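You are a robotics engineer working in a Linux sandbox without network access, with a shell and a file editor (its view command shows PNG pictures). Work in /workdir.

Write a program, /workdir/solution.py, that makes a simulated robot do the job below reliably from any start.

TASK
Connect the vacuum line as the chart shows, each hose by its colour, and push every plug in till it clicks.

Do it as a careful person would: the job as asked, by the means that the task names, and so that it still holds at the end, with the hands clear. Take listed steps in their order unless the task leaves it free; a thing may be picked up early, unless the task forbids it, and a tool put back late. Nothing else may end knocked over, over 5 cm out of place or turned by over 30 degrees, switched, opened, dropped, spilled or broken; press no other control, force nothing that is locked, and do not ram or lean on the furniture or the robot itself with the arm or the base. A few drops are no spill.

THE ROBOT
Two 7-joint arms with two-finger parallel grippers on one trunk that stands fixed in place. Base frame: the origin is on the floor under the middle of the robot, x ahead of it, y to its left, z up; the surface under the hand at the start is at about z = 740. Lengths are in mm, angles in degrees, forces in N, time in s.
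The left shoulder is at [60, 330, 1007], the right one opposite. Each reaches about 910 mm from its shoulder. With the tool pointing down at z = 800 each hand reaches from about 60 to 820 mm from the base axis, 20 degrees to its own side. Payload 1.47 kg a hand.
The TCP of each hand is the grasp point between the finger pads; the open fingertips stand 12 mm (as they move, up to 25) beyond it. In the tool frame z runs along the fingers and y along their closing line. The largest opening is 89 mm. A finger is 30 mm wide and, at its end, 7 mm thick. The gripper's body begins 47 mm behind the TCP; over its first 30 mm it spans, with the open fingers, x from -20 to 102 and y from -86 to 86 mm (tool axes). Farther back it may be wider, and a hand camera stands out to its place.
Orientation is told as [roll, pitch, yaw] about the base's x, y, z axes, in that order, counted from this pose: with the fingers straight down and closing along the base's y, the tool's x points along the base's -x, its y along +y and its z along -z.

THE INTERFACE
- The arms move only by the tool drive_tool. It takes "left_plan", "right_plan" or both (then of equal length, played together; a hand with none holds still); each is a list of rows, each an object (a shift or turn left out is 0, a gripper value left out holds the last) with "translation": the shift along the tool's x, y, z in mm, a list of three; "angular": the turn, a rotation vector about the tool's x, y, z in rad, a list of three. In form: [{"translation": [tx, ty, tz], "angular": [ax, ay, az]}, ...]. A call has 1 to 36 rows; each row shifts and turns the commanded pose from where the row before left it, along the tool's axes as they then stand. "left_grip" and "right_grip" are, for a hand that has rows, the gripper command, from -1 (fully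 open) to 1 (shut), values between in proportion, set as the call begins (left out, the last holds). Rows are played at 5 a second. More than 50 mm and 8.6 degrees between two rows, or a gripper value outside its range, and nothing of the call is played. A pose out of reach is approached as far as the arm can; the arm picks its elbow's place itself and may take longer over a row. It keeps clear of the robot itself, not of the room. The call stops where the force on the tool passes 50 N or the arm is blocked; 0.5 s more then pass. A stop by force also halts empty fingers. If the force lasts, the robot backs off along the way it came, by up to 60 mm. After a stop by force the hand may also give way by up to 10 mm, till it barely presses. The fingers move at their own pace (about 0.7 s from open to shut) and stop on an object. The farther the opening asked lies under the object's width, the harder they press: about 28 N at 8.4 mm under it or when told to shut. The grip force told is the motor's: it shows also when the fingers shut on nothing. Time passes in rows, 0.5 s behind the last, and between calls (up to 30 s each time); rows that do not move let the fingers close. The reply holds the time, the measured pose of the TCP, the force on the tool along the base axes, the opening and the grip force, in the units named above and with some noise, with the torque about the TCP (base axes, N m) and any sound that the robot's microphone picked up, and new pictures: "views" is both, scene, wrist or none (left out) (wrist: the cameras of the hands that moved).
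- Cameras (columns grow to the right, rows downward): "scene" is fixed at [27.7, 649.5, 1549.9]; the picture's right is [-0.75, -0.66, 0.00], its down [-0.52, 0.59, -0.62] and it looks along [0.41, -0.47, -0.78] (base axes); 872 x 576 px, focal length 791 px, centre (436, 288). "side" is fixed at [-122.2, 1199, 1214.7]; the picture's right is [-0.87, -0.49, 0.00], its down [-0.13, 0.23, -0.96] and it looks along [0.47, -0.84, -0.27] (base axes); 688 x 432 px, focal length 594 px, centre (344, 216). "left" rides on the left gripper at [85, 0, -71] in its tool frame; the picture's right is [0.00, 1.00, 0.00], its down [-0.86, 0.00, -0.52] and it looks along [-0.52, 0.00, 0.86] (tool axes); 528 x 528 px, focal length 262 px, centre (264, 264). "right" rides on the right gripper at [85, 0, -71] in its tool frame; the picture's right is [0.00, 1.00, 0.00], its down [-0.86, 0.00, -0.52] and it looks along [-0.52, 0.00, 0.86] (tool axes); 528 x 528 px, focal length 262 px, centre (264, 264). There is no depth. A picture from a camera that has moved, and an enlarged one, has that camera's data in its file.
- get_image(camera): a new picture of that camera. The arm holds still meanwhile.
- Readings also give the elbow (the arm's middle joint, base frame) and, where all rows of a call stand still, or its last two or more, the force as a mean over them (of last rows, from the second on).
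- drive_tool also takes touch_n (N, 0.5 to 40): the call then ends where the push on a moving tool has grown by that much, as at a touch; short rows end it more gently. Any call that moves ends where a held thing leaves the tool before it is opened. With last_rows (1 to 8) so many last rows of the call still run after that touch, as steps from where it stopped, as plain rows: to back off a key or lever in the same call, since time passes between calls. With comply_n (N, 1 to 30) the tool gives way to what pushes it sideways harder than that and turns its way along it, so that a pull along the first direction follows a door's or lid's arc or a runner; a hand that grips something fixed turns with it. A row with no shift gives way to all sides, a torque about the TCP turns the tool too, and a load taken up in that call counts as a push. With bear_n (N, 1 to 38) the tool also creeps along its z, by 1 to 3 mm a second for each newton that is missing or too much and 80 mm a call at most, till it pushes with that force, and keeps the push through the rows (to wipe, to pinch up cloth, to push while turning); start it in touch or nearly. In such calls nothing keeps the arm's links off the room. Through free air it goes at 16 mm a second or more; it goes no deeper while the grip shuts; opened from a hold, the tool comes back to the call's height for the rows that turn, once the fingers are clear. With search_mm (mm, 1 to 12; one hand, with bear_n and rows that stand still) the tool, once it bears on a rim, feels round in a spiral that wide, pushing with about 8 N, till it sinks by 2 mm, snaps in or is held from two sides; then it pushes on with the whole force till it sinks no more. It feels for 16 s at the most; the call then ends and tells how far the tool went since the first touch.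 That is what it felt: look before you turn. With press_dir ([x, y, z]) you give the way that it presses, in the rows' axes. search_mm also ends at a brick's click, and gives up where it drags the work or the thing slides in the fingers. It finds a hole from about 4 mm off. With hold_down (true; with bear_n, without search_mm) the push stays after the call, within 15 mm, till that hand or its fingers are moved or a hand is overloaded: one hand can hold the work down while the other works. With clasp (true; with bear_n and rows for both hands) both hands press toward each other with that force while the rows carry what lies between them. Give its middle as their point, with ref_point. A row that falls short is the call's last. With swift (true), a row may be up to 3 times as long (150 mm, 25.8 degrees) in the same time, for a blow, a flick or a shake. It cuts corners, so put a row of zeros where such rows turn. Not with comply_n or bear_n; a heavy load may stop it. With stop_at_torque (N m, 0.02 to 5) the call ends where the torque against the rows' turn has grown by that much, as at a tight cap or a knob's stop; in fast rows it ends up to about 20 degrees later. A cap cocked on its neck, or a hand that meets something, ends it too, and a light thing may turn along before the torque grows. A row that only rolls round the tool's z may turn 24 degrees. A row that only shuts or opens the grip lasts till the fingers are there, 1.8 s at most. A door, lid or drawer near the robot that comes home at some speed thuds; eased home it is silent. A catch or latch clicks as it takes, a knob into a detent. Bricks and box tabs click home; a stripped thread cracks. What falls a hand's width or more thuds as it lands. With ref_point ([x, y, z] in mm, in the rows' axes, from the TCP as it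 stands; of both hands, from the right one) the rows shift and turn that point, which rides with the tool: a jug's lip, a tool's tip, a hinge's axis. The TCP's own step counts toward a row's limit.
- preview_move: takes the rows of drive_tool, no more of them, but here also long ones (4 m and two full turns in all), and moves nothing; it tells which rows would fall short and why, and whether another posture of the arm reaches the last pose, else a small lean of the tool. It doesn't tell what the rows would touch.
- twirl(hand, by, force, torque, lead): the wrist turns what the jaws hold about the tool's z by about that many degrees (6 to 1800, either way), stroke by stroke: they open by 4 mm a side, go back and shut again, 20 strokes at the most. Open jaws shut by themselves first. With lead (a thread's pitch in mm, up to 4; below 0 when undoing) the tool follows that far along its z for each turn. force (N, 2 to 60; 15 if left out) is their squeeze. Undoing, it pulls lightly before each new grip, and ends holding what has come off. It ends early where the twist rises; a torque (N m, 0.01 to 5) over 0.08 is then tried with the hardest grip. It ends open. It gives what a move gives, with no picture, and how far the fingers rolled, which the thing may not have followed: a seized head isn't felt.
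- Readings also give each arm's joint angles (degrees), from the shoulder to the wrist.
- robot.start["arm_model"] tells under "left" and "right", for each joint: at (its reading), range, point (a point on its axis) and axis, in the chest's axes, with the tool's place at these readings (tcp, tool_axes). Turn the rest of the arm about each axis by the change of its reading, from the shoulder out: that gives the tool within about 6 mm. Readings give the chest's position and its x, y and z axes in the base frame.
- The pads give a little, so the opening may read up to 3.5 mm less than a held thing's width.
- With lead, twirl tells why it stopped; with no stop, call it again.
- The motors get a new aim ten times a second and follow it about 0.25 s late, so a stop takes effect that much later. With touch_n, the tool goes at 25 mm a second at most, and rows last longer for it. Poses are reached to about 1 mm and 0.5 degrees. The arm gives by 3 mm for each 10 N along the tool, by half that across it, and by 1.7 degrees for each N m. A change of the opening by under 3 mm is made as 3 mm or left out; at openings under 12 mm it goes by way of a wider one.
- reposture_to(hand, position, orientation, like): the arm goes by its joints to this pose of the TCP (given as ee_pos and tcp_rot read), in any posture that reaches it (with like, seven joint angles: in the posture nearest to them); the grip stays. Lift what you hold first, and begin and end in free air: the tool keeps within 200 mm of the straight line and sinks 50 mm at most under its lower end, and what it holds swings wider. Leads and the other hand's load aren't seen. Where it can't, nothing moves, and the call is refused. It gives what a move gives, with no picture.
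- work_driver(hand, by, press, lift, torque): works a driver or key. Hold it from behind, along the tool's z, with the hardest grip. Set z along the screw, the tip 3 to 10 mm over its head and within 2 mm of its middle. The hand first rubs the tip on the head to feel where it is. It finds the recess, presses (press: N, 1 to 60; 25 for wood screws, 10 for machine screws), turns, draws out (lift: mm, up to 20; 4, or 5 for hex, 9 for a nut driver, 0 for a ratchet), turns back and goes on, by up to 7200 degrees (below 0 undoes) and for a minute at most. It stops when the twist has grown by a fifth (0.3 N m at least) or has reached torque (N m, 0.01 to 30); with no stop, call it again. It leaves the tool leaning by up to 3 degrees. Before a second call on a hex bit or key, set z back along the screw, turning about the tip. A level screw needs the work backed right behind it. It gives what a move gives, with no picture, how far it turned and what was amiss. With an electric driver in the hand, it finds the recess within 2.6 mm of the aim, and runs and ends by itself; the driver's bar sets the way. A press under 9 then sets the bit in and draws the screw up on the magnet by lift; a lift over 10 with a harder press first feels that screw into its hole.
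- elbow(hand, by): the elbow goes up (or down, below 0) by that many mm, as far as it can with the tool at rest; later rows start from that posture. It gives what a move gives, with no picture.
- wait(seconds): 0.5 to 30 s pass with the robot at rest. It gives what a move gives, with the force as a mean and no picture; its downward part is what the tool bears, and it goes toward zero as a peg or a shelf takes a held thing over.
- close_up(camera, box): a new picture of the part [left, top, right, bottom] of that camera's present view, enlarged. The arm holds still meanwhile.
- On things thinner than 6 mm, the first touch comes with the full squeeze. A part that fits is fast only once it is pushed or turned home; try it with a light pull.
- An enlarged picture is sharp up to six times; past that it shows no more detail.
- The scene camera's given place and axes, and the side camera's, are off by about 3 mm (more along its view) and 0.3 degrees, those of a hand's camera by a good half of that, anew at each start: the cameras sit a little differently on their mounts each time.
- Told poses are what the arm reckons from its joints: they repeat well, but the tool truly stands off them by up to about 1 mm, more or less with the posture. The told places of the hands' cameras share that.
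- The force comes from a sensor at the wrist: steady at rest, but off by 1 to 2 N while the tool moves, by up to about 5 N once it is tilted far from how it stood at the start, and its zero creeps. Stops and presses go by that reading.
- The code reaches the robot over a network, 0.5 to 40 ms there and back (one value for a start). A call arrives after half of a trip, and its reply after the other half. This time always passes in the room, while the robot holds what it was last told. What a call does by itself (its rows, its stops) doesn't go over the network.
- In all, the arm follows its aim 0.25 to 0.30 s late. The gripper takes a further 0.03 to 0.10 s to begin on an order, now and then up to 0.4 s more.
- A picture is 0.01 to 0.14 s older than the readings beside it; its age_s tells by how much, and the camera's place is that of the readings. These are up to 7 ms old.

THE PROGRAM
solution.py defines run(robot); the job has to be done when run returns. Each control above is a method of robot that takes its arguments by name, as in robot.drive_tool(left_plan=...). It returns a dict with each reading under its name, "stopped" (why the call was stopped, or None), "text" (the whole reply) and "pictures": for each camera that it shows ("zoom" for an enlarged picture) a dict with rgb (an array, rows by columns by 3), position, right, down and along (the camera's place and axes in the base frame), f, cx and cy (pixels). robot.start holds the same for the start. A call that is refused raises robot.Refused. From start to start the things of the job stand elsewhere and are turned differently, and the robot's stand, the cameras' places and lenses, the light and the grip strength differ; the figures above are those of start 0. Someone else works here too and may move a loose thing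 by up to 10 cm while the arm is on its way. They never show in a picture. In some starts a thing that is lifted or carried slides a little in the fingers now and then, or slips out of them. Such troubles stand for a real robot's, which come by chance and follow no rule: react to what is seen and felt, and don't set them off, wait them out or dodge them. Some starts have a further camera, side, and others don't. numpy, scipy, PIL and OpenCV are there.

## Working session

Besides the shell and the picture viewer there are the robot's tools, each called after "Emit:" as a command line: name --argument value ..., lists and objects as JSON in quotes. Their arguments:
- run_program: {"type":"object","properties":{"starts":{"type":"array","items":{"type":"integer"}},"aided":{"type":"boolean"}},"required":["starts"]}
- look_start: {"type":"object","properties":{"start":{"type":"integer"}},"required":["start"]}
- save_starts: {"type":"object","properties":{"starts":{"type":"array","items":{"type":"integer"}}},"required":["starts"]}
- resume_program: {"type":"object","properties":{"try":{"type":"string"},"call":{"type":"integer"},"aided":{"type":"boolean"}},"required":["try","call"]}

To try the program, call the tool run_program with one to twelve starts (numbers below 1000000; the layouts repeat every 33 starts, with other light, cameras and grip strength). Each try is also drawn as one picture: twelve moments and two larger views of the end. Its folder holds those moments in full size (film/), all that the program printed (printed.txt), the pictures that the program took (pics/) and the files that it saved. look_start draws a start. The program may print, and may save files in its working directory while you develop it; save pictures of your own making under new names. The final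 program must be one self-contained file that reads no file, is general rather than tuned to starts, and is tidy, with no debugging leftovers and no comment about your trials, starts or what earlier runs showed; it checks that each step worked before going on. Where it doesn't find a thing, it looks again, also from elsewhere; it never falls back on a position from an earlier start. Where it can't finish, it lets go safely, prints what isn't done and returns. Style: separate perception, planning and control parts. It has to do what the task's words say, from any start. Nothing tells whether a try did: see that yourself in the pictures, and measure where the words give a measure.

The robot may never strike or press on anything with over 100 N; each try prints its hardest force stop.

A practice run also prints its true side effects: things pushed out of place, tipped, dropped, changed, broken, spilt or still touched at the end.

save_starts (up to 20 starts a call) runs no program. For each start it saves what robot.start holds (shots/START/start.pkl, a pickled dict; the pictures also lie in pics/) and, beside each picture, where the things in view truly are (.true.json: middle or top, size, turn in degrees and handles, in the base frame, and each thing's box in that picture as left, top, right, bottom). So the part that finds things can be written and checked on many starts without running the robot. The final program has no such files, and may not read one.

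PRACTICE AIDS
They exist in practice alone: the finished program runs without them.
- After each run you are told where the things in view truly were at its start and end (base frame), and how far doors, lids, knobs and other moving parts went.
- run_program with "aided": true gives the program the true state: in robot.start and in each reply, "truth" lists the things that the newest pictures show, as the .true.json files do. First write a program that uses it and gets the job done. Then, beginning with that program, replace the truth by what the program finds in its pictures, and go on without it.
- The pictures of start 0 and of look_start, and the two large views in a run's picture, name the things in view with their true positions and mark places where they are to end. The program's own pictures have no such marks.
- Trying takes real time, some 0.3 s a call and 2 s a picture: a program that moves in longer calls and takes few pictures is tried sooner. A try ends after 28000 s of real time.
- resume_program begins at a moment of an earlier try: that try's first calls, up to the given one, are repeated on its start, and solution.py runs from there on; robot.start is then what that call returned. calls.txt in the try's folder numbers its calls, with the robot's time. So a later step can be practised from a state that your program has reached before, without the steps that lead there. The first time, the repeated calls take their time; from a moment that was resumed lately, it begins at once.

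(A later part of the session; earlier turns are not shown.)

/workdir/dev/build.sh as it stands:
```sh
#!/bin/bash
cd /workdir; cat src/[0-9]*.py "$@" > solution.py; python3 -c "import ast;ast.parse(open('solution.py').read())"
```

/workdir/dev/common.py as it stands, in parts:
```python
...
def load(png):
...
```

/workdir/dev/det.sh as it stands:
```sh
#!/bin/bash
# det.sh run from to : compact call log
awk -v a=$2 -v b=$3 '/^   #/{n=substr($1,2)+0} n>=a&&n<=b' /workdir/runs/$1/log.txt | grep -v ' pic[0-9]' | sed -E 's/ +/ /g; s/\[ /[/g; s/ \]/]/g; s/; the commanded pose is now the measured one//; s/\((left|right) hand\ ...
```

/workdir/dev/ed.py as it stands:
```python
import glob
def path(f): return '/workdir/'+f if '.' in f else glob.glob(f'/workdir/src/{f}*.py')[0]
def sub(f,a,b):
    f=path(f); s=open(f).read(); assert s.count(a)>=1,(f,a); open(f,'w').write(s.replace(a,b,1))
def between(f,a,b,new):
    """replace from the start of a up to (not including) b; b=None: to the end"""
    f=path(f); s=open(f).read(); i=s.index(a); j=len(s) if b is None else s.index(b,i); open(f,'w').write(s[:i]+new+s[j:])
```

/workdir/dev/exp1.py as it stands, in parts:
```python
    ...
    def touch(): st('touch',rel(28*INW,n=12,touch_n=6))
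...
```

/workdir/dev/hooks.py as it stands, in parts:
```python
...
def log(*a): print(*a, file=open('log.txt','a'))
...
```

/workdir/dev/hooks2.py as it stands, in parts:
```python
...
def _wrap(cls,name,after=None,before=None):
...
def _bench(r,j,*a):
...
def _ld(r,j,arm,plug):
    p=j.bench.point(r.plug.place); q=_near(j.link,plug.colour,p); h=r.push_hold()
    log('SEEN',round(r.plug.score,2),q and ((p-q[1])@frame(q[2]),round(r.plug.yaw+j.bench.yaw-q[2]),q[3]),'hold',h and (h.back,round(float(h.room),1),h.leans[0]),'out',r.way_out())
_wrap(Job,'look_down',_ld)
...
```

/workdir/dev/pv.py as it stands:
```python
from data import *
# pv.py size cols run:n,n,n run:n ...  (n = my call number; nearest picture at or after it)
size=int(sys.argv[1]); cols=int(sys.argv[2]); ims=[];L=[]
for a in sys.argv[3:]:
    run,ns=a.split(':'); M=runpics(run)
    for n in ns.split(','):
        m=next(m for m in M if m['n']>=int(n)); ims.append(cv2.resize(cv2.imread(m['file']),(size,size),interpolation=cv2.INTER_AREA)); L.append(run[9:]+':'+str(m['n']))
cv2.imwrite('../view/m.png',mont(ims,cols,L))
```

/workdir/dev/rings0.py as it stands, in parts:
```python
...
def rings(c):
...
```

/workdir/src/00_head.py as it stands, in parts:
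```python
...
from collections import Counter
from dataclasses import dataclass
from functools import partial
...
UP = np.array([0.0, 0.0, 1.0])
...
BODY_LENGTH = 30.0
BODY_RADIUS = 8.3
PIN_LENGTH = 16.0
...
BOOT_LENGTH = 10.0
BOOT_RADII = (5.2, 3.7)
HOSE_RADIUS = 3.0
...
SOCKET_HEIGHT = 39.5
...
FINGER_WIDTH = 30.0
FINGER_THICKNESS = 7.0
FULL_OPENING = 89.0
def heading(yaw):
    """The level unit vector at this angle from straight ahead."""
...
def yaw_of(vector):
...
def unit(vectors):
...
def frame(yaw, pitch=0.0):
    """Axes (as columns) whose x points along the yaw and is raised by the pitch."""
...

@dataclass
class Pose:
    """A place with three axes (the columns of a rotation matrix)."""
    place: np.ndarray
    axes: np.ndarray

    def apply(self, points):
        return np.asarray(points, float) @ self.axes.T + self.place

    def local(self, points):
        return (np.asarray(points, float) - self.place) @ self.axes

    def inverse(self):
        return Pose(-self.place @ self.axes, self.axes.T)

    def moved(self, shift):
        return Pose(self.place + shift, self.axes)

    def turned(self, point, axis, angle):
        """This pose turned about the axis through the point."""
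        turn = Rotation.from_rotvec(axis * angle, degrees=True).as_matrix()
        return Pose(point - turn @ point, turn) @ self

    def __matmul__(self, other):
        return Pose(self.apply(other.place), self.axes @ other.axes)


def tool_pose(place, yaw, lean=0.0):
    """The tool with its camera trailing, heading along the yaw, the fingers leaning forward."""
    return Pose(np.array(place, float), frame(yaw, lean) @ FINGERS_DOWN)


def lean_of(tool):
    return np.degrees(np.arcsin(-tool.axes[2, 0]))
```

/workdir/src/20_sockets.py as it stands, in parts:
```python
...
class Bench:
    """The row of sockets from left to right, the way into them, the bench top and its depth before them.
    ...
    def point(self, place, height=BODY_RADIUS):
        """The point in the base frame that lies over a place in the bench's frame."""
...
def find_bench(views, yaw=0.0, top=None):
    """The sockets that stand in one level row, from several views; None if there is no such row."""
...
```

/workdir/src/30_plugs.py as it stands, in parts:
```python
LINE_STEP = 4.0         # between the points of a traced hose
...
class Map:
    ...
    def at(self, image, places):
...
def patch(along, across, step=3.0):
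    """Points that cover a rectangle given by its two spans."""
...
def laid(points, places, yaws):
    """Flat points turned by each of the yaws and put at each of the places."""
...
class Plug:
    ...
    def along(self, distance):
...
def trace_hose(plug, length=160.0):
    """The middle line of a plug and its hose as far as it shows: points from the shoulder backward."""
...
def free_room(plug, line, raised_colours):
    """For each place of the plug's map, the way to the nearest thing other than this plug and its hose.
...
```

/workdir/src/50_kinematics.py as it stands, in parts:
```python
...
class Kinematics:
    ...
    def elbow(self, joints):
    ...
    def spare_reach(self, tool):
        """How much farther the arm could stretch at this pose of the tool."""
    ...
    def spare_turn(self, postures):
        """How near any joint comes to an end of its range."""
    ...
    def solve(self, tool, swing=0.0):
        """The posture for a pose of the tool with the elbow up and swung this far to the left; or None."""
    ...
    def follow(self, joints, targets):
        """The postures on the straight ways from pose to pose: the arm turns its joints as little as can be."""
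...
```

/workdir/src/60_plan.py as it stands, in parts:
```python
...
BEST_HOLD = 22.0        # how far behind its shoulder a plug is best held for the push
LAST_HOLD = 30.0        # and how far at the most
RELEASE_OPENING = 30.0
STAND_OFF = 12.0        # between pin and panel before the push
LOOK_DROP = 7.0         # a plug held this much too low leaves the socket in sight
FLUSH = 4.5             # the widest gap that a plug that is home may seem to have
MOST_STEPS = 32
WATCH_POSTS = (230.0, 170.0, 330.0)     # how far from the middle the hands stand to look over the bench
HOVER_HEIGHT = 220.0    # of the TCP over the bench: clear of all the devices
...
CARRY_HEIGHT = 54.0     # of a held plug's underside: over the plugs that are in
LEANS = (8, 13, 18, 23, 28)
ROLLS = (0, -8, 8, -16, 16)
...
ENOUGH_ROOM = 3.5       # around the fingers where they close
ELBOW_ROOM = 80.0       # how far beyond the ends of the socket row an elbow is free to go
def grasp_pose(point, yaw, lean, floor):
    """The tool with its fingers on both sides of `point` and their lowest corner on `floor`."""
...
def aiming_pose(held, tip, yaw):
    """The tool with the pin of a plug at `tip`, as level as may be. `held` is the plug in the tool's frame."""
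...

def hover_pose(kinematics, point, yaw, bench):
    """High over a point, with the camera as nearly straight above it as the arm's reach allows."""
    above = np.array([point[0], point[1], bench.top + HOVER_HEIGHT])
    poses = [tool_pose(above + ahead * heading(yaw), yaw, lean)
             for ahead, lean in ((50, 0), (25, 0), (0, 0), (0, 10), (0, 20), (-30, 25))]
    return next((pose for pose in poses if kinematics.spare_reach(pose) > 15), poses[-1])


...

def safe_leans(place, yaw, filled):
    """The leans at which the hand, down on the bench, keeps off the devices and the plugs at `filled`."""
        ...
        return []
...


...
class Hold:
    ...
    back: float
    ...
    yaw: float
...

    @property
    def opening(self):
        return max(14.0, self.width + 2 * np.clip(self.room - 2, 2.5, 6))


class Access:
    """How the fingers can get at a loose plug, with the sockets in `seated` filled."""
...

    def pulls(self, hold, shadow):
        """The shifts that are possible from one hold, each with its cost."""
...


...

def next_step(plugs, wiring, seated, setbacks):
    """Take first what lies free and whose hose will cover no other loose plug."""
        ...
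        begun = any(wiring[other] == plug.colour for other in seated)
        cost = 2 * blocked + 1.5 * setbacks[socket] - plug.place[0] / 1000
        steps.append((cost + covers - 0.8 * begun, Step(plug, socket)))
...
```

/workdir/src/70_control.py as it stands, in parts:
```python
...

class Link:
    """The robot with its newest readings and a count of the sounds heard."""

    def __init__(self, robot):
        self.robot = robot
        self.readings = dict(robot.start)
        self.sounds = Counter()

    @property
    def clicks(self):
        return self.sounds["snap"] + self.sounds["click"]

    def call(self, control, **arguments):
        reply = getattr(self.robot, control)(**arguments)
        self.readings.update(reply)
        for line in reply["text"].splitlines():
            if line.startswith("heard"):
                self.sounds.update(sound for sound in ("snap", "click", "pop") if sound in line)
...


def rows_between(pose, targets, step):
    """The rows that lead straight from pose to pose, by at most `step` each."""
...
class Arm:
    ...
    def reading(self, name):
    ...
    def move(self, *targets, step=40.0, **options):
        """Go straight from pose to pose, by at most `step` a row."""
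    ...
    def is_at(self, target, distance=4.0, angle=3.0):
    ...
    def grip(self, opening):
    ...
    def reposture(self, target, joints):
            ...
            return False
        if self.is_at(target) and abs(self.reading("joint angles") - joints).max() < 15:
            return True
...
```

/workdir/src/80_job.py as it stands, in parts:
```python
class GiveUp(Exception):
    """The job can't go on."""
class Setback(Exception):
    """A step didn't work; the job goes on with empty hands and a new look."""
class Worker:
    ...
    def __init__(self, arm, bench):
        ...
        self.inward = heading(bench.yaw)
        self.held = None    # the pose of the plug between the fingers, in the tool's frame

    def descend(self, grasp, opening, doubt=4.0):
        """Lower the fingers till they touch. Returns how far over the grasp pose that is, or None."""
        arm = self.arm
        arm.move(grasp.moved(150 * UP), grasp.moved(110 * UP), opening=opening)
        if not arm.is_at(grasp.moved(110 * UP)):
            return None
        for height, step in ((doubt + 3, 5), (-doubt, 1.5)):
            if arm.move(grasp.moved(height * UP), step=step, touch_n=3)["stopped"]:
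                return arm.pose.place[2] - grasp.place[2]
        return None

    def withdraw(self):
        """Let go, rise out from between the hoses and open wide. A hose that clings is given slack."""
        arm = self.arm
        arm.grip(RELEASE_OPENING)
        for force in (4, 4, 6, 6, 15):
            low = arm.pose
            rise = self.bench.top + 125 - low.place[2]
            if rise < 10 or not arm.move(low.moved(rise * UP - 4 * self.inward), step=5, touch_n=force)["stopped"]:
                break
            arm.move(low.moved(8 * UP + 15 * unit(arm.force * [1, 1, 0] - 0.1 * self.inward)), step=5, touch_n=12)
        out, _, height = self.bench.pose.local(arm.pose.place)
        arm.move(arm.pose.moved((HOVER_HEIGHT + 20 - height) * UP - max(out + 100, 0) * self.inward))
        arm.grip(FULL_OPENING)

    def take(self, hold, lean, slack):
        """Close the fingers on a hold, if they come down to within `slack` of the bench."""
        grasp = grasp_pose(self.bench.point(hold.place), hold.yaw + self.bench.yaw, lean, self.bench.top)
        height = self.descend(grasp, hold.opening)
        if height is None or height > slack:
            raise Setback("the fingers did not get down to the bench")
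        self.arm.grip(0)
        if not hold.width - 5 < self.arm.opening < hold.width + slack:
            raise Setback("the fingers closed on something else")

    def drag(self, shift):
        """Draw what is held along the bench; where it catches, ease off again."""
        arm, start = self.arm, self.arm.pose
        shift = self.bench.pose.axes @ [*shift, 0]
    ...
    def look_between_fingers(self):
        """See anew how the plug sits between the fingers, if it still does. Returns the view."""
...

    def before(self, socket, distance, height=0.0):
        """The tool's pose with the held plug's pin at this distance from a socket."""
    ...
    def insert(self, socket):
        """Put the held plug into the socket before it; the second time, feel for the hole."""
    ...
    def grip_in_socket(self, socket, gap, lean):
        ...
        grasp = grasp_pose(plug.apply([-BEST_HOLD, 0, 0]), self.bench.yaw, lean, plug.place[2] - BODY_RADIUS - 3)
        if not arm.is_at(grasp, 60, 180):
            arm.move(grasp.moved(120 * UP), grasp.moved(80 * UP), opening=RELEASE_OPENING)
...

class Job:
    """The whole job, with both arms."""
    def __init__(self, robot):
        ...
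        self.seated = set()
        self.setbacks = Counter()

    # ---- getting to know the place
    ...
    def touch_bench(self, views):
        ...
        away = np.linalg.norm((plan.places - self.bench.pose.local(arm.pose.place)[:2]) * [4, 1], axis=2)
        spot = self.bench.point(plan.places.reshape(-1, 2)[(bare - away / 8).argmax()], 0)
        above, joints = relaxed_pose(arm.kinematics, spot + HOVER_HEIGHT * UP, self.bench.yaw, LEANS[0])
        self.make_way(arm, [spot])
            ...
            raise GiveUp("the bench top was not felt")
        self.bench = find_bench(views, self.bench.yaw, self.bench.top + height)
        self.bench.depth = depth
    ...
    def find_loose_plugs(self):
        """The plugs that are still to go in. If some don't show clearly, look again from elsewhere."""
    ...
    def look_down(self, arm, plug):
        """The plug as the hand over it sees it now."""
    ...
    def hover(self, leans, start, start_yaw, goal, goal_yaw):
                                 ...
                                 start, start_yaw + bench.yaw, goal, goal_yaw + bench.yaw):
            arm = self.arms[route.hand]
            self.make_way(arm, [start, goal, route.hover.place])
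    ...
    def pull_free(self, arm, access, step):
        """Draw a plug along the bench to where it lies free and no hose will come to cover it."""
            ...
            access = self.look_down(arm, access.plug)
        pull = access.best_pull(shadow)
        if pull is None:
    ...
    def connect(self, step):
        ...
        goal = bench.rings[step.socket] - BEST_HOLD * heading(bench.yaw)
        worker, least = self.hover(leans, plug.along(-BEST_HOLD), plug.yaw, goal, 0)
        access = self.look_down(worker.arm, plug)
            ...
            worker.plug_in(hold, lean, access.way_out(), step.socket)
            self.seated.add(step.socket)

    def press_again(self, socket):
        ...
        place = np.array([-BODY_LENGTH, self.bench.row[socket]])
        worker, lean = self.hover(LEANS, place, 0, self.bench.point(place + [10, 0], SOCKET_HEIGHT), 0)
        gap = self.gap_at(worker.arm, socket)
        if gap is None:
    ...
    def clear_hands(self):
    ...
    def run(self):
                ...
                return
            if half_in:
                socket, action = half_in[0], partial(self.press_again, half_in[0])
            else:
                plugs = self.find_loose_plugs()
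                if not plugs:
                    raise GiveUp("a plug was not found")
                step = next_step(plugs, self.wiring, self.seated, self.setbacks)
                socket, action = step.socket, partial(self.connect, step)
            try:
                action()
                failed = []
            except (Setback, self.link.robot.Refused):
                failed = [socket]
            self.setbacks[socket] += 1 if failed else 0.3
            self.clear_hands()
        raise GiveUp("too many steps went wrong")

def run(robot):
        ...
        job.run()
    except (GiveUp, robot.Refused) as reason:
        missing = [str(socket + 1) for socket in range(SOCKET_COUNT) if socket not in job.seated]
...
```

```bash
cd /workdir/dev; python3 - <<'E'
from ed import *
between('60_plan','@dataclass\nclass Route','def safe_leans','''@dataclass
class Route:
    """How an arm takes a plug and brings it to its socket without running a joint to its end."""
    hand: str
    lean: float
    hover: Pose
    joints: np.ndarray
    cost: float


def awkwardness(kinematics, postures, bench):
    """The cost of a run of postures.

    A joint at its end makes the arm throw its elbow out, and beside the bench there may be a wall.
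    """
    places = bench.pose.local([kinematics.shoulder] + [kinematics.elbow(joints) for joints in postures[::3]])
    out = abs(places[:, 1]).max() - max(np.ptp(bench.row) / 2 + ELBOW_ROOM, abs(places[0, 1]) + 10)
    spare = kinematics.spare_turn(postures)
    if spare < 3:
        return np.inf
    return 0.02 * abs(np.diff(postures, axis=0)).sum() + max(0.0, 20 - spare) ** 2 / 3 + max(0.0, out / 10) ** 2


def best_roll(kinematics, bench, postures, push, pin, rolls):
    """The least cost of going on from these postures to a push, and the roll about the pin that gives it."""
    inward = heading(bench.yaw)
    options = []
    for roll in rolls:
        rolled = push.turned(pin, inward, roll)
        onward = kinematics.follow(postures[-1], [rolled.moved(25 * UP - 35 * inward), rolled, rolled.moved(70 * UP)])
        cost = 0.4 * abs(roll) + awkwardness(kinematics, np.vstack([postures, onward]), bench)
        options.append((cost if kinematics.spare_reach(rolled) > 5 else np.inf, roll))
    return min(options)


def plan_routes(arms, bench, leans, rolls, start, start_yaw, goal, goal_yaw):
    """The ways to carry something from `start` to `goal`, push on there and rise again."""
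    routes = []
    for hand, kinematics in arms.items():
        hover = hover_pose(kinematics, start, start_yaw, bench)
        for lean in leans:
            take = grasp_pose(start, start_yaw, lean, bench.top)
            push = grasp_pose(goal + 15 * heading(goal_yaw), goal_yaw, lean, goal[2] - BODY_RADIUS)
            spare = min(kinematics.spare_reach(take), kinematics.spare_reach(push))
            if spare > 8:
                break
        else:
            continue
        for swing in range(-180, 181, 30):
            joints = kinematics.solve(hover, swing)
            if joints is not None:
                taking = kinematics.follow(joints, [take.moved(150 * UP), take, take.moved(CARRY_HEIGHT * UP)])
                cost, _ = best_roll(kinematics, bench, taking, push, goal, rolls)
                routes.append(Route(hand, lean, hover, joints, cost + lean + 0.08 * abs(swing) - 0.03 * spare))
    return [route for route in routes if route.cost < np.inf]


''')
between('60_plan','@dataclass\nclass Hold','    def pulls','''@dataclass
class Hold:
    """Where the fingers can close on a plug or its hose, `back` behind the shoulder, in the bench's frame.

    If there is too little room for them to come down there, they do so at `landing`.
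    """
    back: float
    place: np.ndarray
    yaw: float
    width: float
    room: float
    leans: list
    landing: "Hold" = None

    @property
    def opening(self):
        return max(14.0, self.width + 2 * np.clip(self.room - 2, 2.5, 6))


class Access:
    """How the fingers can get at a loose plug, with the sockets in `seated` filled."""

    def __init__(self, plug, wiring, seated):
        self.plug = plug
        self.filled = plug.plan.bench.row[sorted(seated)]
        self.line = trace_hose(plug)
        self.free = free_room(plug, self.line, [wiring[socket] for socket in seated])
        self.holds = []
        for index in range(2, len(self.line) - 2):
            back, place = (index + 0.5) * LINE_STEP, self.line[index]
            front = back - FINGER_WIDTH / 2 - 2
            yaw = plug.yaw if front < BODY_LENGTH else yaw_of(self.line[index - 2] - self.line[index + 2])
            radius = (BODY_RADIUS if front < BODY_LENGTH else
                      BOOT_RADII[0] if front < BODY_LENGTH + BOOT_LENGTH else HOSE_RADIUS)
            leans = safe_leans(place, yaw, self.filled)
            if leans:
                self.holds.append(Hold(back, place, yaw, 2 * radius, self.room(place, yaw, radius), leans))

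    def room(self, place, yaw, radius=BODY_RADIUS):
        """The gap between the fingers, shut on something of this radius, and all else; below 0, the overlap."""
        across = radius + FINGER_THICKNESS
        footprint = patch((-FINGER_WIDTH / 2, FINGER_WIDTH / 2 - 2), (-across, across), 2)
        gaps = self.plug.plan.at(self.free, laid(footprint, place, yaw))
        return np.maximum(gaps.min(-1), 0) - 40 * (gaps < 0).mean(-1)

    def push_hold(self):
        """A free hold from which the plug can be pushed in, or None."""
        holds = [hold for hold in self.holds if hold.back <= LAST_HOLD and hold.room >= ENOUGH_ROOM]
        return max(holds, key=lambda hold: min(hold.room, 7) - ((hold.back - BEST_HOLD) / 6) ** 2, default=None)

    def tight_hold(self, whim):
        """A hold for the push that the fingers can edge their way to from a free place close by, or None."""
        options = []
        for hold in [hold for hold in self.holds if hold.back <= LAST_HOLD]:
            landings = [other for other in self.holds if 0 < other.back - hold.back < 45]
            shifts = [(ahead, 0) for ahead in range(4, 30, 4)] + [(0, left) for left in range(-12, 13, 3) if left]
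            landings += [replace(hold, back=hold.back - ahead, place=laid(np.array([[ahead, left]]), hold.place, hold.yaw)[0])
                         for ahead, left in shifts]
            for landing in [landing for landing in landings if self.room(landing.place, landing.yaw) >= ENOUGH_ROOM]:
                leans = [lean for lean in safe_leans(landing.place, landing.yaw, self.filled) if lean in hold.leans]
                effort = np.linalg.norm(landing.place - hold.place) / (3 if landing.back == hold.back else 8)
                if leans:
                    options.append((effort + ((hold.back - BEST_HOLD) / 8) ** 2 + whim(),
                                    replace(hold, leans=leans, landing=landing)))
        return min(options, key=lambda option: option[0])[1] if options else None

    def way_out(self, hold):
        """How far the plug has to be drawn back till nothing lies over or close to its front."""
        ahead = np.arange(min(-12.0, FINGER_WIDTH / 2 - (hold.landing or hold).back), PIN_LENGTH + 5)
        covered = ahead[self.plug.plan.at(self.free, self.plug.along(ahead)) < 7]
        return ahead[-1] + 4 - covered.min() if len(covered) else 0.0

    def best_pull(self, shadow, wanted, whim):
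        """The hold and the shift, best `wanted` long, that most likely free the plug; `shadow` rates places."""
        def drawback(hold):
            return abs(hold.back - BEST_HOLD) / 25 - min(hold.room, ENOUGH_ROOM + 1)

        holds, options = [], []
        for hold in sorted(self.holds, key=drawback):
            if len(holds) < 3 and all(abs(hold.back - other.back) > FINGER_WIDTH for other in holds):
                holds.append(hold)
                risk = drawback(hold) + 2 * max(0.0, ENOUGH_ROOM - hold.room) + 3 * whim()
                options += [(risk + cost + max(0.0, wanted - np.linalg.norm(shift)) / 10, hold, shift)
                            for cost, shift in self.pulls(hold, shadow)]
        return min(options, key=lambda option: option[0])[1:] if options else None

''')
sub('60_plan','def next_step(plugs, wiring, seated, setbacks):','def next_step(plugs, wiring, seated, tries):')
sub('60_plan','1.5 * setbacks[socket]','0.45 * tries[socket] ** 1.5')
sub('60_plan','MOST_STEPS = 32','MOST_STEPS = 40')
sub('00_head','import dataclass','import dataclass, replace')
sub('70_control','''    @property
    def opening''','''    @property
    def joints(self):
        return self.reading("joint angles")

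    @property
    def opening''')
sub('70_control','abs(self.reading("joint angles") - joints)','abs(self.joints - joints)')
between('70_control','class Link','def rows_between','''class Link:
    """The robot with its newest readings and a count of the clicks heard."""

    def __init__(self, robot):
        self.robot = robot
        self.readings = dict(robot.start)
        self.clicks = 0

    def call(self, control, **arguments):
        reply = getattr(self.robot, control)(**arguments)
        self.readings.update(reply)
        heard = [line for line in reply["text"].splitlines() if line.startswith("heard")]
        self.clicks += sum("snap" in line or "click" in line for line in heard)
        return reply


''')
between('80_job','        self.held = None','    def drag','''        self.held = None    # the pose of the plug between the fingers, in the tool's frame
        self.roll = 0.0     # of the tool about the pin, during the push

    def descend(self, grasp, opening, height):
        """Bring the fingers from above to this height over a grasp pose."""
        arm, above = self.arm, grasp.moved(110 * UP)
        arm.move(above.moved(40 * UP), above, opening=opening)
        if not arm.is_at(above) or arm.move(grasp.moved(height * UP), step=5, touch_n=3)["stopped"]:
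            raise Setback("the fingers' way down is barred")

    def touch_down(self, grasp, doubt=4.0):
        """Lower the fingers slowly till they touch. Returns how far over the grasp pose that is."""
        if not self.arm.move(grasp.moved(-doubt * UP), step=1.5, touch_n=3)["stopped"]:
            raise Setback("the bench top was not felt")
        return self.arm.pose.place[2] - grasp.place[2]

    def withdraw(self):
        """Let go, rise out from between the hoses and open wide. A hose that clings is given slack."""
        arm = self.arm
        arm.grip(RELEASE_OPENING)
        for force in (4, 4, 6, 6, 15):
            low = arm.pose
            rise = self.bench.top + 125 - low.place[2]
            if rise < 10 or not arm.move(low.moved(rise * UP - 4 * self.inward), step=5, touch_n=force)["stopped"]:
                break
            arm.move(low.moved(8 * UP + 15 * unit(arm.force * [1, 1, 0] - 0.1 * self.inward)), step=5, touch_n=12)
        out, _, height = self.bench.pose.local(arm.pose.place)
        unwound = arm.pose.turned(arm.pose.place, UP, arm.joints[-1] - np.clip(arm.joints[-1], -145, 145))
        arm.move(unwound.moved((HOVER_HEIGHT + 20 - height) * UP - max(out + 100, 0) * self.inward))
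        arm.grip(FULL_OPENING)

    def edge_in(self, landing, grasp, opening):
        """Come down half over the plug, nudge aside what lies next to it, and shove it off that if need be."""
        arm, height, away = self.arm, 2 * BODY_RADIUS + 3, unit(landing.place - grasp.place)
        self.descend(landing, opening, height)
        for shove in (1.5, 6, 11, 16):
            shoved = grasp.moved(shove * away)
            arm.move(shoved.moved((height + 1) * UP), step=3, touch_n=5)
            height = self.touch_down(shoved)
            if height < 2:
                break
        return height

    def take(self, hold, lean, slack):
        """Close the fingers on a hold, if they come down to within `slack` of the bench."""
        arm, bench = self.arm, self.bench
        landing, grasp = (grasp_pose(bench.point(spot.place), spot.yaw + bench.yaw, lean, bench.top)
                          for spot in (hold.landing or hold, hold))
        if hold.landing and hold.landing.back == hold.back:
            height = self.edge_in(landing, grasp, hold.opening)
        else:
            self.descend(landing, hold.opening, 7)
            if hold.landing and arm.move(landing.moved(3 * UP), grasp.moved(3 * UP), step=3, touch_n=4)["stopped"]:
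                raise Setback("the fingers did not slide along to the plug")
            height = self.touch_down(grasp)
        if height > slack:
            raise Setback("the fingers did not get down to the bench")
        arm.grip(0)
        if not HOSE_RADIUS / 2 < arm.opening < hold.width + slack:
            raise Setback("the fingers closed on something else")

''')
between('80_job','    def before','    def aim','''    def rolled(self, pose, socket):
        return pose.turned(self.bench.rings[socket], self.inward, self.roll)

    def before(self, socket, distance, height=0.0):
        """The tool's pose with the held plug's pin at this distance from a socket."""
        tip = self.bench.rings[socket] - distance * self.inward + height * UP
        return self.rolled(aiming_pose(self.held, tip, self.bench.yaw), socket)

    def choose_roll(self, via, push, socket):
        """Find the roll with which the joints stay best within their range on the way to a push."""
        kinematics = self.arm.kinematics
        postures = kinematics.follow(self.arm.joints, via)
        cost, self.roll = best_roll(kinematics, self.bench, postures, push, self.bench.rings[socket], ROLLS)
        if cost == np.inf:
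            raise Setback("the arm does not get to the socket from here")

    def plug_in(self, hold, lean, way_out, socket):
        """Take a plug, carry it to its socket and push it home. If that fails, lay it back."""
        arm = self.arm
        self.take(hold, lean, 3)
        self.held = grasp_pose(np.array([-hold.back, 0, 0]), 0, lean, -BODY_RADIUS).inverse()
        self.look_between_fingers()
        passed = [arm.pose.moved(3 * UP)]
        out = passed[0].moved(-way_out * heading(hold.yaw + self.bench.yaw))
        too_near = max(0.0, (out.place - self.before(socket, STAND_OFF).place) @ self.inward)
        high = out.moved((CARRY_HEIGHT - 3) * UP - too_near * self.inward)
        self.choose_roll([out, high], self.before(socket, -PIN_LENGTH - 5), socket)
        over = self.before(socket, STAND_OFF).moved((CARRY_HEIGHT + BODY_RADIUS - SOCKET_HEIGHT) * UP)
        try:
            for pose in (out, high, over, self.before(socket, STAND_OFF, -LOOK_DROP)):
                if arm.move(pose, step=5, touch_n=7)["stopped"] or not arm.is_at(pose) or not arm.holds_plug:
                    raise Setback("the plug was caught or lost on the way")
                passed.append(pose)
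            self.insert(socket)
        except Setback:
            if arm.opening > HOSE_RADIUS:
                arm.move(passed.pop(), step=4, touch_n=40)
                arm.move(arm.pose, *passed[::-1], step=5, touch_n=7)
            raise

''')
between('80_job','        if not arm.is_at(grasp, 60, 180)','class Job','''        from_above = not arm.is_at(grasp, 60, 180)
        if from_above:
            self.choose_roll([], grasp, socket)
        grasp, plug = self.rolled(grasp, socket), self.rolled(plug, socket)
        if from_above:
            arm.move(grasp.moved(120 * plug.axes[:, 2]), grasp.moved(80 * plug.axes[:, 2]), opening=RELEASE_OPENING)
        arm.move(grasp, step=4, touch_n=5)
        if not arm.is_at(grasp):
            raise Setback("the fingers did not get round the plug")
        arm.grip(0)
        self.held = arm.pose.inverse() @ plug
        self.look_between_fingers()


''')
sub('80_job','''        self.setbacks = Counter()
''','''        self.tries = Counter()
        self.socket = None      # the one that is being worked on
        self.random = np.random.default_rng(0)

    def whim(self):
        """A little chance in each choice about a plug that gives trouble, so that a failure is not just repeated."""
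        return self.random.normal() * np.clip(self.tries[self.socket] - 1, 0, 2)
''')
between('80_job','        above, joints = relaxed_pose','        self.bench = find_bench(views, self.bench.yaw, self','''        worker, lean = self.hover(LEANS, place, -15, spot, -15)
        grasp = grasp_pose(spot, self.bench.yaw - 15, lean, self.bench.top)
        worker.descend(grasp, 26, 18)
        height = worker.touch_down(grasp, doubt=15)
        worker.withdraw()
''')
sub('80_job','''        spot = self.bench.point(plan.places.reshape(-1, 2)[(bare - away / 8).argmax()], 0)
''','''        place = plan.places.reshape(-1, 2)[(bare - away / 8).argmax()]
        spot = self.bench.point(place)
''')
between('80_job','    def hover','            arm = self.arms[route.hand]','''    def hover(self, leans, start, start_yaw, goal, goal_yaw, rolls=(0,)):
        """Bring the hand that suits this carry over its start (in the bench's frame). Returns it and its lean."""
        bench = self.bench
        start = bench.point(start)
        routes = plan_routes({hand: arm.kinematics for hand, arm in self.arms.items()}, bench, leans, rolls,
                             start, start_yaw + bench.yaw, goal, goal_yaw + bench.yaw)
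        for route in sorted(routes, key=lambda route: route.cost + 3 * self.whim()):
''')
sub('80_job','access.best_pull(shadow)','access.best_pull(shadow, 20 + 30 * (self.tries[step.socket] % 4), self.whim)')
between('80_job','        worker, least = self.hover','            self.seated.add(step.socket)','''        worker, least = self.hover(leans, plug.along(-BEST_HOLD), plug.yaw, goal, 0, ROLLS)
        access = self.look_down(worker.arm, plug)
        hold = access.push_hold() or (self.tries[step.socket] % 2 == 0 and access.tight_hold(self.whim))
        if step.aside or not hold:
            self.pull_free(worker.arm, access, step)
        else:
            lean = next((lean for lean in hold.leans if lean >= least), hold.leans[-1])
            worker.plug_in(hold, lean, access.way_out(hold), step.socket)
''')
sub('80_job','SOCKET_HEIGHT), 0)\n        gap','SOCKET_HEIGHT), 0, ROLLS)\n        gap')
between('80_job','            if half_in:','            self.clear_hands()\n        raise','''            if half_in:
                self.socket, action = half_in[0], partial(self.press_again, half_in[0])
            else:
                plugs = self.find_loose_plugs()
                if not plugs:
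                    raise GiveUp("a plug was not found")
                step = next_step(plugs, self.wiring, self.seated, self.tries)
                self.socket, action = step.socket, partial(self.connect, step)
            try:
                action()
                failed = []
            except (Setback, self.link.robot.Refused):
                failed = [self.socket]
            self.tries[self.socket] += 1
''')
sub('80_job','except (GiveUp, robot.Refused)','except (GiveUp, Setback, robot.Refused)')
sub('dev/hooks2.py',",'out',r.way_out())",")")
sub('dev/hooks2.py',"_FS=[0]\n","""_wrap(Access,'tight_hold',lambda r,a,w:log('TIGHT',r and (r.back,((r.landing.place-r.place)@frame(r.yaw)[:2,:2]).round(),round(float(r.room),1),r.leans[0],a.way_out(r))))
_wrap(Worker,'choose_roll',lambda r,w,*a:w.roll and log('ROLL',w.roll))
_FS=[0]
""")
E
cat > mkres.py <<'E'
from data import *
# mkres.py run:call ... -> dev/resume.py (state for resume_program, keyed by robot time)
import re
S={}
for a in sys.argv[1:]:
    run,n=a.split(':'); n=int(n); M=pickle.load(open(f'/workdir/runs/{run}/meta.pkl','rb'))
    m=[m for m in M if m['n']<=n][-1]; nx=next(x for x in M if x['n']>n); N=m['note']; b=N['bench']
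    S[m['time']]=(b[0].tolist(),float(b[1]),float(b[2]),float(b[3]),sorted(N['seated']),N['off_left'].tolist(),N['off_right'].tolist(),nx['note']['socket'])
st=pickle.load(open('/workdir/shots/0/start.pkl','rb'))
K={k:np.array(st[k]).tolist() if k!='arm_model' else {h:{a:np.array(b).tolist() for a,b in v.items()} for h,v in st[k].items()} for k in('arm_model','chest position','chest axes')}
open('resume.py','w').write(f'''
_S={S!r}
_K={K!r}
_ji=Job.__init__
def _init(j,robot):
    for k,v in _K.items(): robot.start.setdefault(k,v)
    _ji(j,robot)
    s=_S[min(_S,key=lambda t:abs(t-robot.start['time']))]
    j.bench=Bench(np.array(s[0]),s[1],s[2]); j.bench.depth=s[3]; j.seated=set(s[4]); j.wiring=(0,0,1,3,1,2,3,4,2,4)
    j.arms['left'].camera_offset=np.array(s[5]); j.arms['right'].camera_offset=np.array(s[6]); _bench(None,j)
Job.__init__=_init
Job.survey=Job.read_wiring=Job.touch_bench=lambda *a:None
''')
E
python3 mkres.py 013_start49:290 013_start55:218 013_start56:294 013_start47:292 013_start54:293 013_start51:301 013_start53:241 013_start49:237; cd ..; dev/build.sh dev/hooks.py dev/hooks2.py dev/resume.py; python3 dev/undef.py; cat dev/sum.py dev/brief.py
```

```text
unused []
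import sys,re,glob
# one line per step
for d in sys.argv[1:]:
    print('==',d); line=''
    for l in open(f'/workdir/runs/{d}/log.txt'):
        if l.startswith('   '):
            m=re.search(r'heard: (\w+)',l)
            if m and m.group(1)!='snap': line+=' !'+m.group(1)
            continue
        l=re.sub(r'array|np\.float64|[(),\']','',l.strip()); l=re.sub(r'\.(?=[ \]])','',l); l=re.sub(r' +',' ',l).replace('[ ','[').replace(' ]',']')
        if l.startswith('LOOSE'):
            print(line); line=''; w=l.split()
            if w[1]==w[3] and float(w[-1])>1: continue
        if l.startswith(('BENCH','WIRING True')): continue
        for a,b in(('STEP ',''),('ROUTE left','L'),('ROUTE right','R'),('SEEN','S'),('HELD True','H'),('SETBACK','XX')): l=l.replace(a,b)
        line+=' '+l[:70]
    print(line)
import sys,re,glob
# very compact: one token per step
for pat in sys.argv[1:]:
  for d in sorted(glob.glob(f'/workdir/runs/{pat}*/log.txt')):
    out=[]; cur=None
    for l in open(d):
        w=l.split()
        if not w: continue
        if w[0]=='STEP': out.append(f' {w[2]}:'+(w[-2]+'A' if w[-1]=='ASIDE' else w[-1]))
        elif w[0]=='PUSH': out.append('+' if w[1]=='True' else '-')
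        elif w[0]=='PULL': out.append('p')
        elif w[0]=='SETBACK': out.append('X('+' '.join(w[-2:])+')')
        elif w[0]=='LOOSE' and w[1]!=w[3]: out.append(f' L{w[1]}/{w[3]}')
        elif w[0]=='LOOSE' and float(w[-1])<0.95: out.append(f' L?')
        elif w[0]=='HELD' and w[1]=='none': out.append('h')
        elif w[0]=='RING': out.append('r')
        elif w[0]=='REGRIP': out.append('g')
        elif w[0]=='WIRING' and (w[1]!='True' or w[-1]!='2'): out.append(' '+l.strip())
        elif w[0] in('Traceback','INSPECT','REFUSED'): out.append(' '+l.strip()[:60])
        elif 'passed its limit' in l: out.append('!F')
        elif 'blocked' in l: out.append('!B')
        else:
            m=re.search(r'heard: (\w+)',l)
            if m and m.group(1)!='snap': out.append('!'+m.group(1))
    print(d.split('/')[-2][4:],''.join(out))
```

Emit:
resume_program --try "013_start49" --call 290 --aided true

```text
start 49: the program ran to its end; ended at 804 s after 192 calls; force stops 0; side effects: none; picture: runs/014_start49/film.png
truly, at the start (base frame, mm): black hose middle [281.0, 442.0, 737.0]; black hose plug middle [413.0, 443.0, 741.0], turned -116.0 degrees; black hose plug middle [363.0, 338.0, 741.0], turned -116.0 degrees; white hose middle [275.0, 165.0, 739.0]; white hose plug middle [397.0, 119.0, 741.0], turned -133.0 degrees; white hose plug middle [348.0, 77.0, 741.0], turned -111.0 degrees; red hose middle [330.0, 158.0, 737.0]; red hose plug middle [460.0, 175.0, 741.0], turned -112.0 degrees; red hose plug middle [424.0, 63.0, 741.0], turned -108.0 degrees; green hose middle [294.0, -135.0, 739.0]; green hose plug middle [385.0, -33.0, 741.0], turned -66.0 degrees; green hose plug middle [422.0, -145.0, 741.0], turned -67.0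 degrees; blue hose middle [280.0, -244.0, 738.0]; blue hose plug middle [398.0, -206.0, 742.0], turned -102.0 degrees; blue hose plug middle [398.0, -310.0, 741.0], turned -95.0 degrees
truly, at the end (base frame, mm): black hose middle [369.0, 390.0, 753.0]; black hose plug middle [484.0, 449.0, 772.0], turned -88.0 degrees; black hose plug middle [488.0, 337.0, 772.0], turned -88.0 degrees; white hose middle [383.0, 181.0, 756.0]; white hose plug middle [489.0, 291.0, 772.0], turned -88.0 degrees; white hose plug middle [497.0, 78.0, 772.0], turned -88.0 degrees; red hose middle [386.0, 84.0, 753.0]; red hose plug middle [493.0, 189.0, 772.0], turned -88.0 degrees; red hose plug middle [500.0, -13.0, 772.0], turned -88.0 degrees; green hose middle [390.0, -73.0, 755.0]; green hose plug middle [498.0, 32.0, 772.0], turned -87.0 degrees; green hose plug middle [505.0, -170.0, 772.0], turned -88.0 degrees; blue hose middle [400.0, -180.0, 758.0]; blue hose plug middle [501.0, -60.0, 772.0], turned -88.0 degrees; blue hose plug middle [509.0, -300.0, 772.0], turned -89.0 degrees
```

```bash
cd /workdir; sed -i "s/        elif w\[0\]=='PULL'/        elif w[0]=='TIGHT': out.append('t' if w[1]!='None' else '')\n        elif w[0]=='ROLL': out.append('@'+w[1])\n        elif 'leant' in l: out.append('!LEANT')\n        elif 'out of reach' in l: out.append('!R')\n&/" dev/brief.py; python3 dev/sum.py 014_start49 | cut -c1-250
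```

```text
== 014_start49

 0 #5 blue [-25 -205] -3 -> 7 R 8 S 1.8 [-0.1 1.5 -1] 0 87 hold None TIGHT 14.0 [-0 -12] -9.0 8 0.0 XX the fingers did not get down to the bench
 1 #25 blue [-14 -213] -3 -> 7 R 8 S 1.8 [0.6 1.8 -0] 0 87 hold None S 1.77 [2.1 1.6 -0] 2 87 hold None PULL 158.0 [-167 -225] 29 6.4 [-11 -39] L 8
 2 #44 blue [-24 -227] -16 -> 7 R 8 S 1.8 [0.6 1.6 -0] 0 87 hold None TIGHT 14.0 [-0 -12] -6.5 8 0.0 XX the fingers did not get down to the bench
 3 #64 blue [-25 -237] -19 -> 7 R 8 S 1.8 [0.7 1 -0] 0 87 hold None S 1.71 [1.9 1.5 -0] 1 87 hold None PULL 182.0 [-194 -249] 48 5.6 [18 -57] L 8
 4 #83 blue [-22 -238] -20 -> 7 R 8 S 1.8 [0.6 1.3 -0] -1 88 hold None TIGHT 14.0 [0 -12] -6.5 8 4.0 XX the fingers did not get down to the bench
 5 #103 green [3 -213] 7 -> 8 L 8 S 1.3 [1.2 -0.9 -0] 0 90 hold None TIGHT 26.0 [0 12] -5.7 13 34.0 PUSH True [0.2 -0.4 0.4]
 LOOSE 1 of 1 min score 0.97 6 #135 blue [-10 -273] -30 -> 7 L 8 S 1.51 [13.1 -1.5 -35] 0 95 hold None S 1.29 [20.1 -1.7 -35] -2 95 hold None PULL 170.0 [-171 -241] 23 7.8 [-67 -10] L 8
 7 #154 blue [-213 -174] 76 -> 7 L 8 S 1.8 [2.2 -1.3 -0] 0 90 hold 22.0 22.6 8 PUSH True [1.3 0.1 -0.1] END real 713
```

```bash
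cd /workdir; bash dev/det.sh 014_start49 8 20 120; bash dev/det.sh 014_start49 106 116 120; cd dev;  python3 pv.py 400 4 014_start49:8,25,28,106,115,135,138,154
```

```text
 #8 r descend [468.9 -141.1 869.4] [0.3 -8.1 -3] F [-0.4 0.2 0.3] w 21.8 0.2
 #9 r descend [467.4 -142.9 779.2] [0.2 -8 -3.5] F [-0.5 0.1 0.5] w 21.8 0.0
 #10 r edge_in [470.2 -131.5 779.5] [-0.1 -7.7 -3.5] F [-0.4 0 0.4] w 21.8 0.1
 #11 r touch_down [470.9 -131.2 773] [-0.1 -8 -3.4] F [-0.5 0.2 0.4] w 21.8 0.1 row 8 : T
 #12 r edge_in [468.8 -136.1 774.3] [-0.1 -8 -3.4] F [-0.6 0.1 0.5] w 21.8 0.1
 #13 r touch_down [469.6 -136.3 765.8] [-0.1 -8 -3.4] F [-0.6 0.1 2.7] w 21.8 0.1 row 9 : T
 #14 r edge_in [468.2 -140.9 766.9] [-0.1 -8 -3.4] F [-0.1 0.8 1.8] w 22.1 0.0
 #15 r touch_down [468.5 -140.8 766] [-0.1 -8 -3.4] F [-0.2 0.2 2.6] w 21.8 0.6 row 3 : T
 #16 r edge_in [468.4 -146.2 766.8] [-0.1 -8 -3.5] F [0 0.8 1.8] w 22.1 0.7
 #17 r touch_down [468.6 -145.6 766.2] [-0.1 -8 -3.4] F [-0.7 0.3 2.5] w 22.1 0.1 row 3 : T
SETBACK the fingers did not get down to the bench
 #18 r withdraw [469 -146.8 766.6] [-0.1 -8 -3.4] F [-0.7 -0.3 2] w 29.6 0.1
 #19 r withdraw [465.3 -147 857.3] [0 -8 -3.4] F [-0.5 0.2 0.5] w 29.9 0.1
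 #20 r withdraw [414.7 -149 972.6] [0.1 -8.2 -3.9] F [-0.5 0.2 0.4] w 29.9 0.1
SEEN 1.3 (array([1.2, -0.9, -0]), 0, 90) hold None
TIGHT (26.0, array([0., 12]), -5.7, 13, np.float64(34.0))
 #107 l descend [486.5 -133 870.3] [-0.2 -13.2 10.6] F [-0.6 0.6 -0.1] w 21.8 0.1
 #108 l descend [486.1 -132.5 779.7] [0.2 -12.9 10.5] F [-0.1 0.1 0.1] w 21.8 0.1
 #109 l edge_in [488.3 -144.1 781.2] [0.2 -12.9 10.5] F [-0.8 0.7 -0.2] w 21.8 0.0
 #110 l touch_down [488.9 -143.8 760.5] [-0.3 -13.1 10.6] F [-0.2 1.1 0.8] w 21.8 0.0 row 17 : T
 #111 l take [489 -143.7 760.8] [-0.3 -13.1 10.7] F [-0.2 1.4 0.5] w 16.7 27.4
 held 0.65 [-2.3 -0.1 -0.7] -1 err [-0.3 0.2 -0.1 -1.1]
 #113 l plug_in [455.2 -149.6 763.7] [-0.3 -13.1 10.6] F [-0.1 0.6 -0.6] w 16.7 27.9
 #114 l plug_in [456.1 -150.4 814.5] [-0.3 -13.1 10.6] F [-0.5 0.5 -1] w 16.7 27.6
 #115 l plug_in [459.3 -171.1 814] [0 -14.1 1.9] F [-0.5 0.7 -0.7] w 16.7 28.0
 #116 l plug_in [459.9 -171.7 784.2] [0.1 -14.1 1.9] F [0 0.1 -0.2] w 16.7 28.3
```

View /workdir/view/m.png

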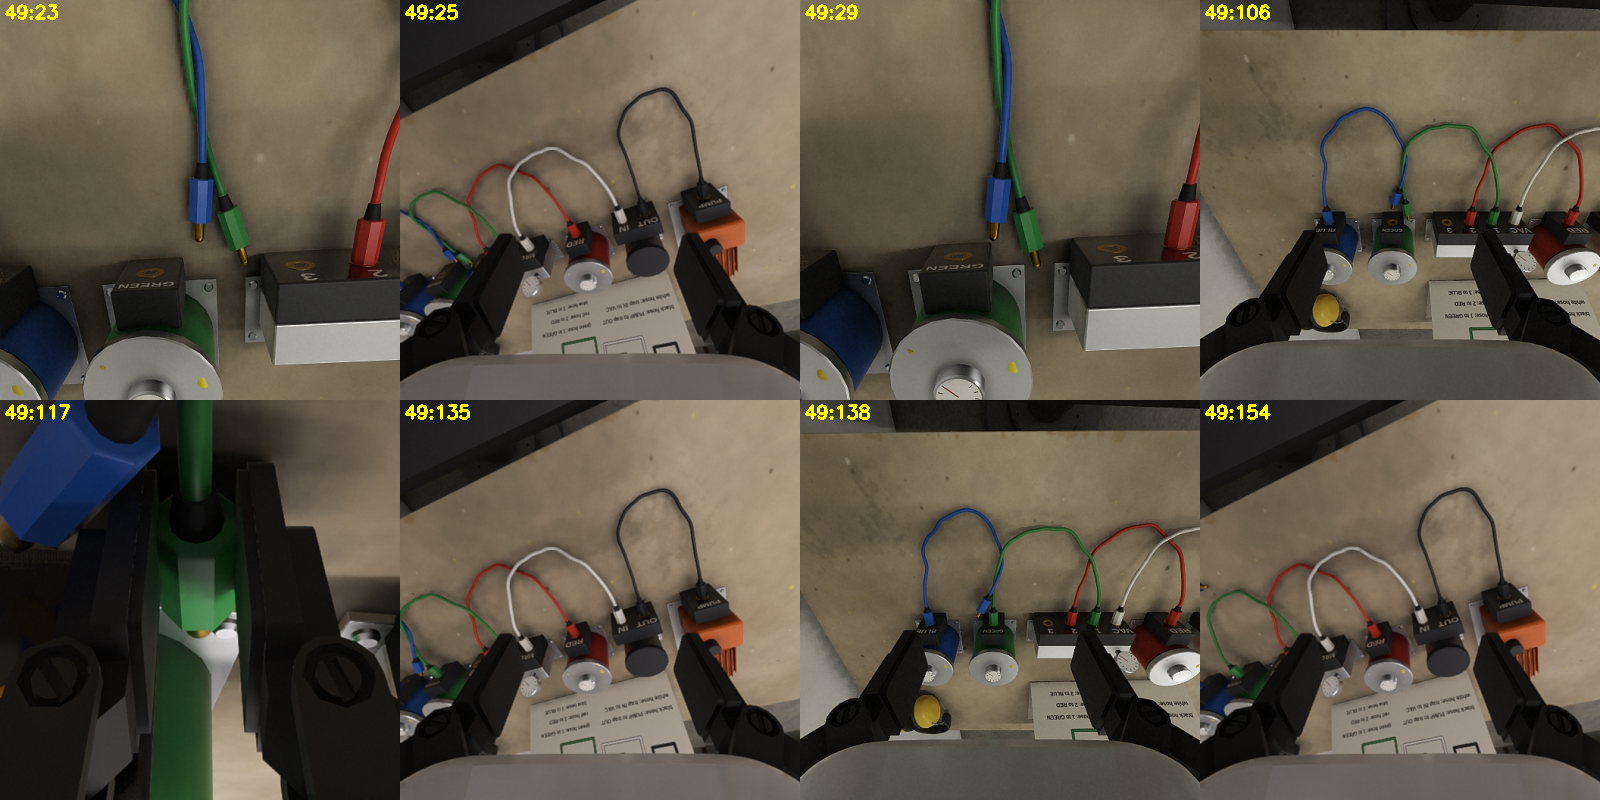

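```bash
cd /workdir/dev; python3 - <<'E'
from ed import *
sub('80_job','(1.5, 6, 11, 16)','(1.5, 7, 13, 19)')
sub('80_job','(height + 1) * UP','(height + 2.7) * UP')
sub('80_job','2 * BODY_RADIUS + 3, unit','2 * BODY_RADIUS, unit')
sub('80_job','self.descend(landing, opening, height)','self.descend(landing, opening, height + 3)')
E
cd ..; dev/build.sh dev/hooks.py dev/hooks2.py dev/resume.py
```

```text
(no output)
```

Emit:
resume_program --try "013_start49" --call 290 --aided true

```text
start 49: the program ran to its end; ended at 1821 s after 728 calls; force stops 0; side effects: none; picture: runs/015_start49/film.png
truly, at the start (base frame, mm): black hose middle [281.0, 442.0, 737.0]; black hose plug middle [413.0, 443.0, 741.0], turned -116.0 degrees; black hose plug middle [363.0, 338.0, 741.0], turned -116.0 degrees; white hose middle [275.0, 165.0, 739.0]; white hose plug middle [397.0, 119.0, 741.0], turned -133.0 degrees; white hose plug middle [348.0, 77.0, 741.0], turned -111.0 degrees; red hose middle [330.0, 158.0, 737.0]; red hose plug middle [460.0, 175.0, 741.0], turned -112.0 degrees; red hose plug middle [424.0, 63.0, 741.0], turned -108.0 degrees; green hose middle [294.0, -135.0, 739.0]; green hose plug middle [385.0, -33.0, 741.0], turned -66.0 degrees; green hose plug middle [422.0, -145.0, 741.0], turned -67.0 degrees; blue hose middle [280.0, -244.0, 738.0]; blue hose plug middle [398.0, -206.0, 742.0], turned -102.0 degrees; blue hose plug middle [398.0, -310.0, 741.0], turned -95.0 degrees
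truly, at the end (base frame, mm): black hose middle [369.0, 390.0, 753.0]; black hose plug middle [484.0, 449.0, 772.0], turned -88.0 degrees; black hose plug middle [488.0, 337.0, 772.0], turned -88.0 degrees; white hose middle [383.0, 181.0, 756.0]; white hose plug middle [489.0, 291.0, 772.0], turned -88.0 degrees; white hose plug middle [497.0, 78.0, 772.0], turned -88.0 degrees; red hose middle [386.0, 84.0, 753.0]; red hose plug middle [493.0, 189.0, 772.0], turned -88.0 degrees; red hose plug middle [500.0, -13.0, 772.0], turned -89.0 degrees; green hose middle [388.0, -72.0, 757.0]; green hose plug middle [498.0, 32.0, 772.0], turned -87.0 degrees; green hose plug middle [502.0, -170.0, 773.0], turned -90.0 degrees; blue hose middle [372.0, -263.0, 746.0]; blue hose plug middle [469.0, -193.0, 741.0], turned -84.0 degrees; blue hose plug middle [509.0, -300.0, 772.0], turned -89.0 degrees
Not done: too many steps went wrong. Sockets, counted from the left, with no plug home: 8.
```

Emit:
resume_program --try "013_start56" --call 294 --aided true

```text
start 56: the program ran to its end; ended at 545 s after 57 calls; force stops 0; side effects: none; picture: runs/016_start56/film.png
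truly, at the start (base frame, mm): black hose middle [280.0, 135.0, 735.0]; black hose plug middle [359.0, 241.0, 740.0], turned -63.0 degrees; black hose plug middle [412.0, 138.0, 740.0], turned -63.0 degrees; white hose middle [368.0, -46.0, 736.0]; white hose plug middle [419.0, 77.0, 740.0], turned -48.0 degrees; white hose plug middle [494.0, -9.0, 740.0], turned -49.0 degrees; red hose middle [415.0, -31.0, 737.0]; red hose plug middle [525.0, 41.0, 740.0], turned -81.0 degrees; red hose plug middle [541.0, -64.0, 740.0], turned -80.0 degrees; green hose middle [413.0, -185.0, 736.0]; green hose plug middle [528.0, -118.0, 740.0], turned -86.0 degrees; green hose plug middle [536.0, -234.0, 740.0], turned -86.0 degrees; blue hose middle [386.0, -364.0, 736.0]; blue hose plug middle [494.0, -287.0, 740.0], turned -81.0 degrees; blue hose plug middle [513.0, -401.0, 740.0], turned -81.0 degrees
truly, at the end (base frame, mm): black hose middle [406.0, 303.0, 753.0]; black hose plug middle [513.0, 377.0, 772.0], turned -81.0 degrees; black hose plug middle [531.0, 266.0, 772.0], turned -80.0 degrees; white hose middle [447.0, 98.0, 752.0]; white hose plug middle [538.0, 221.0, 772.0], turned -80.0 degrees; white hose plug middle [572.0, 11.0, 771.0], turned -81.0 degrees; red hose middle [461.0, 2.0, 753.0]; red hose plug middle [554.0, 120.0, 771.0], turned -80.0 degrees; red hose plug middle [587.0, -80.0, 772.0], turned -81.0 degrees; green hose middle [486.0, -152.0, 754.0]; green hose plug middle [580.0, -35.0, 772.0], turned -81.0 degrees; green hose plug middle [612.0, -235.0, 772.0], turned -81.0 degrees; blue hose middle [509.0, -261.0, 756.0]; blue hose plug middle [594.0, -126.0, 771.0], turned -81.0 degrees; blue hose plug middle [633.0, -363.0, 772.0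], turned -81.0 degrees
```

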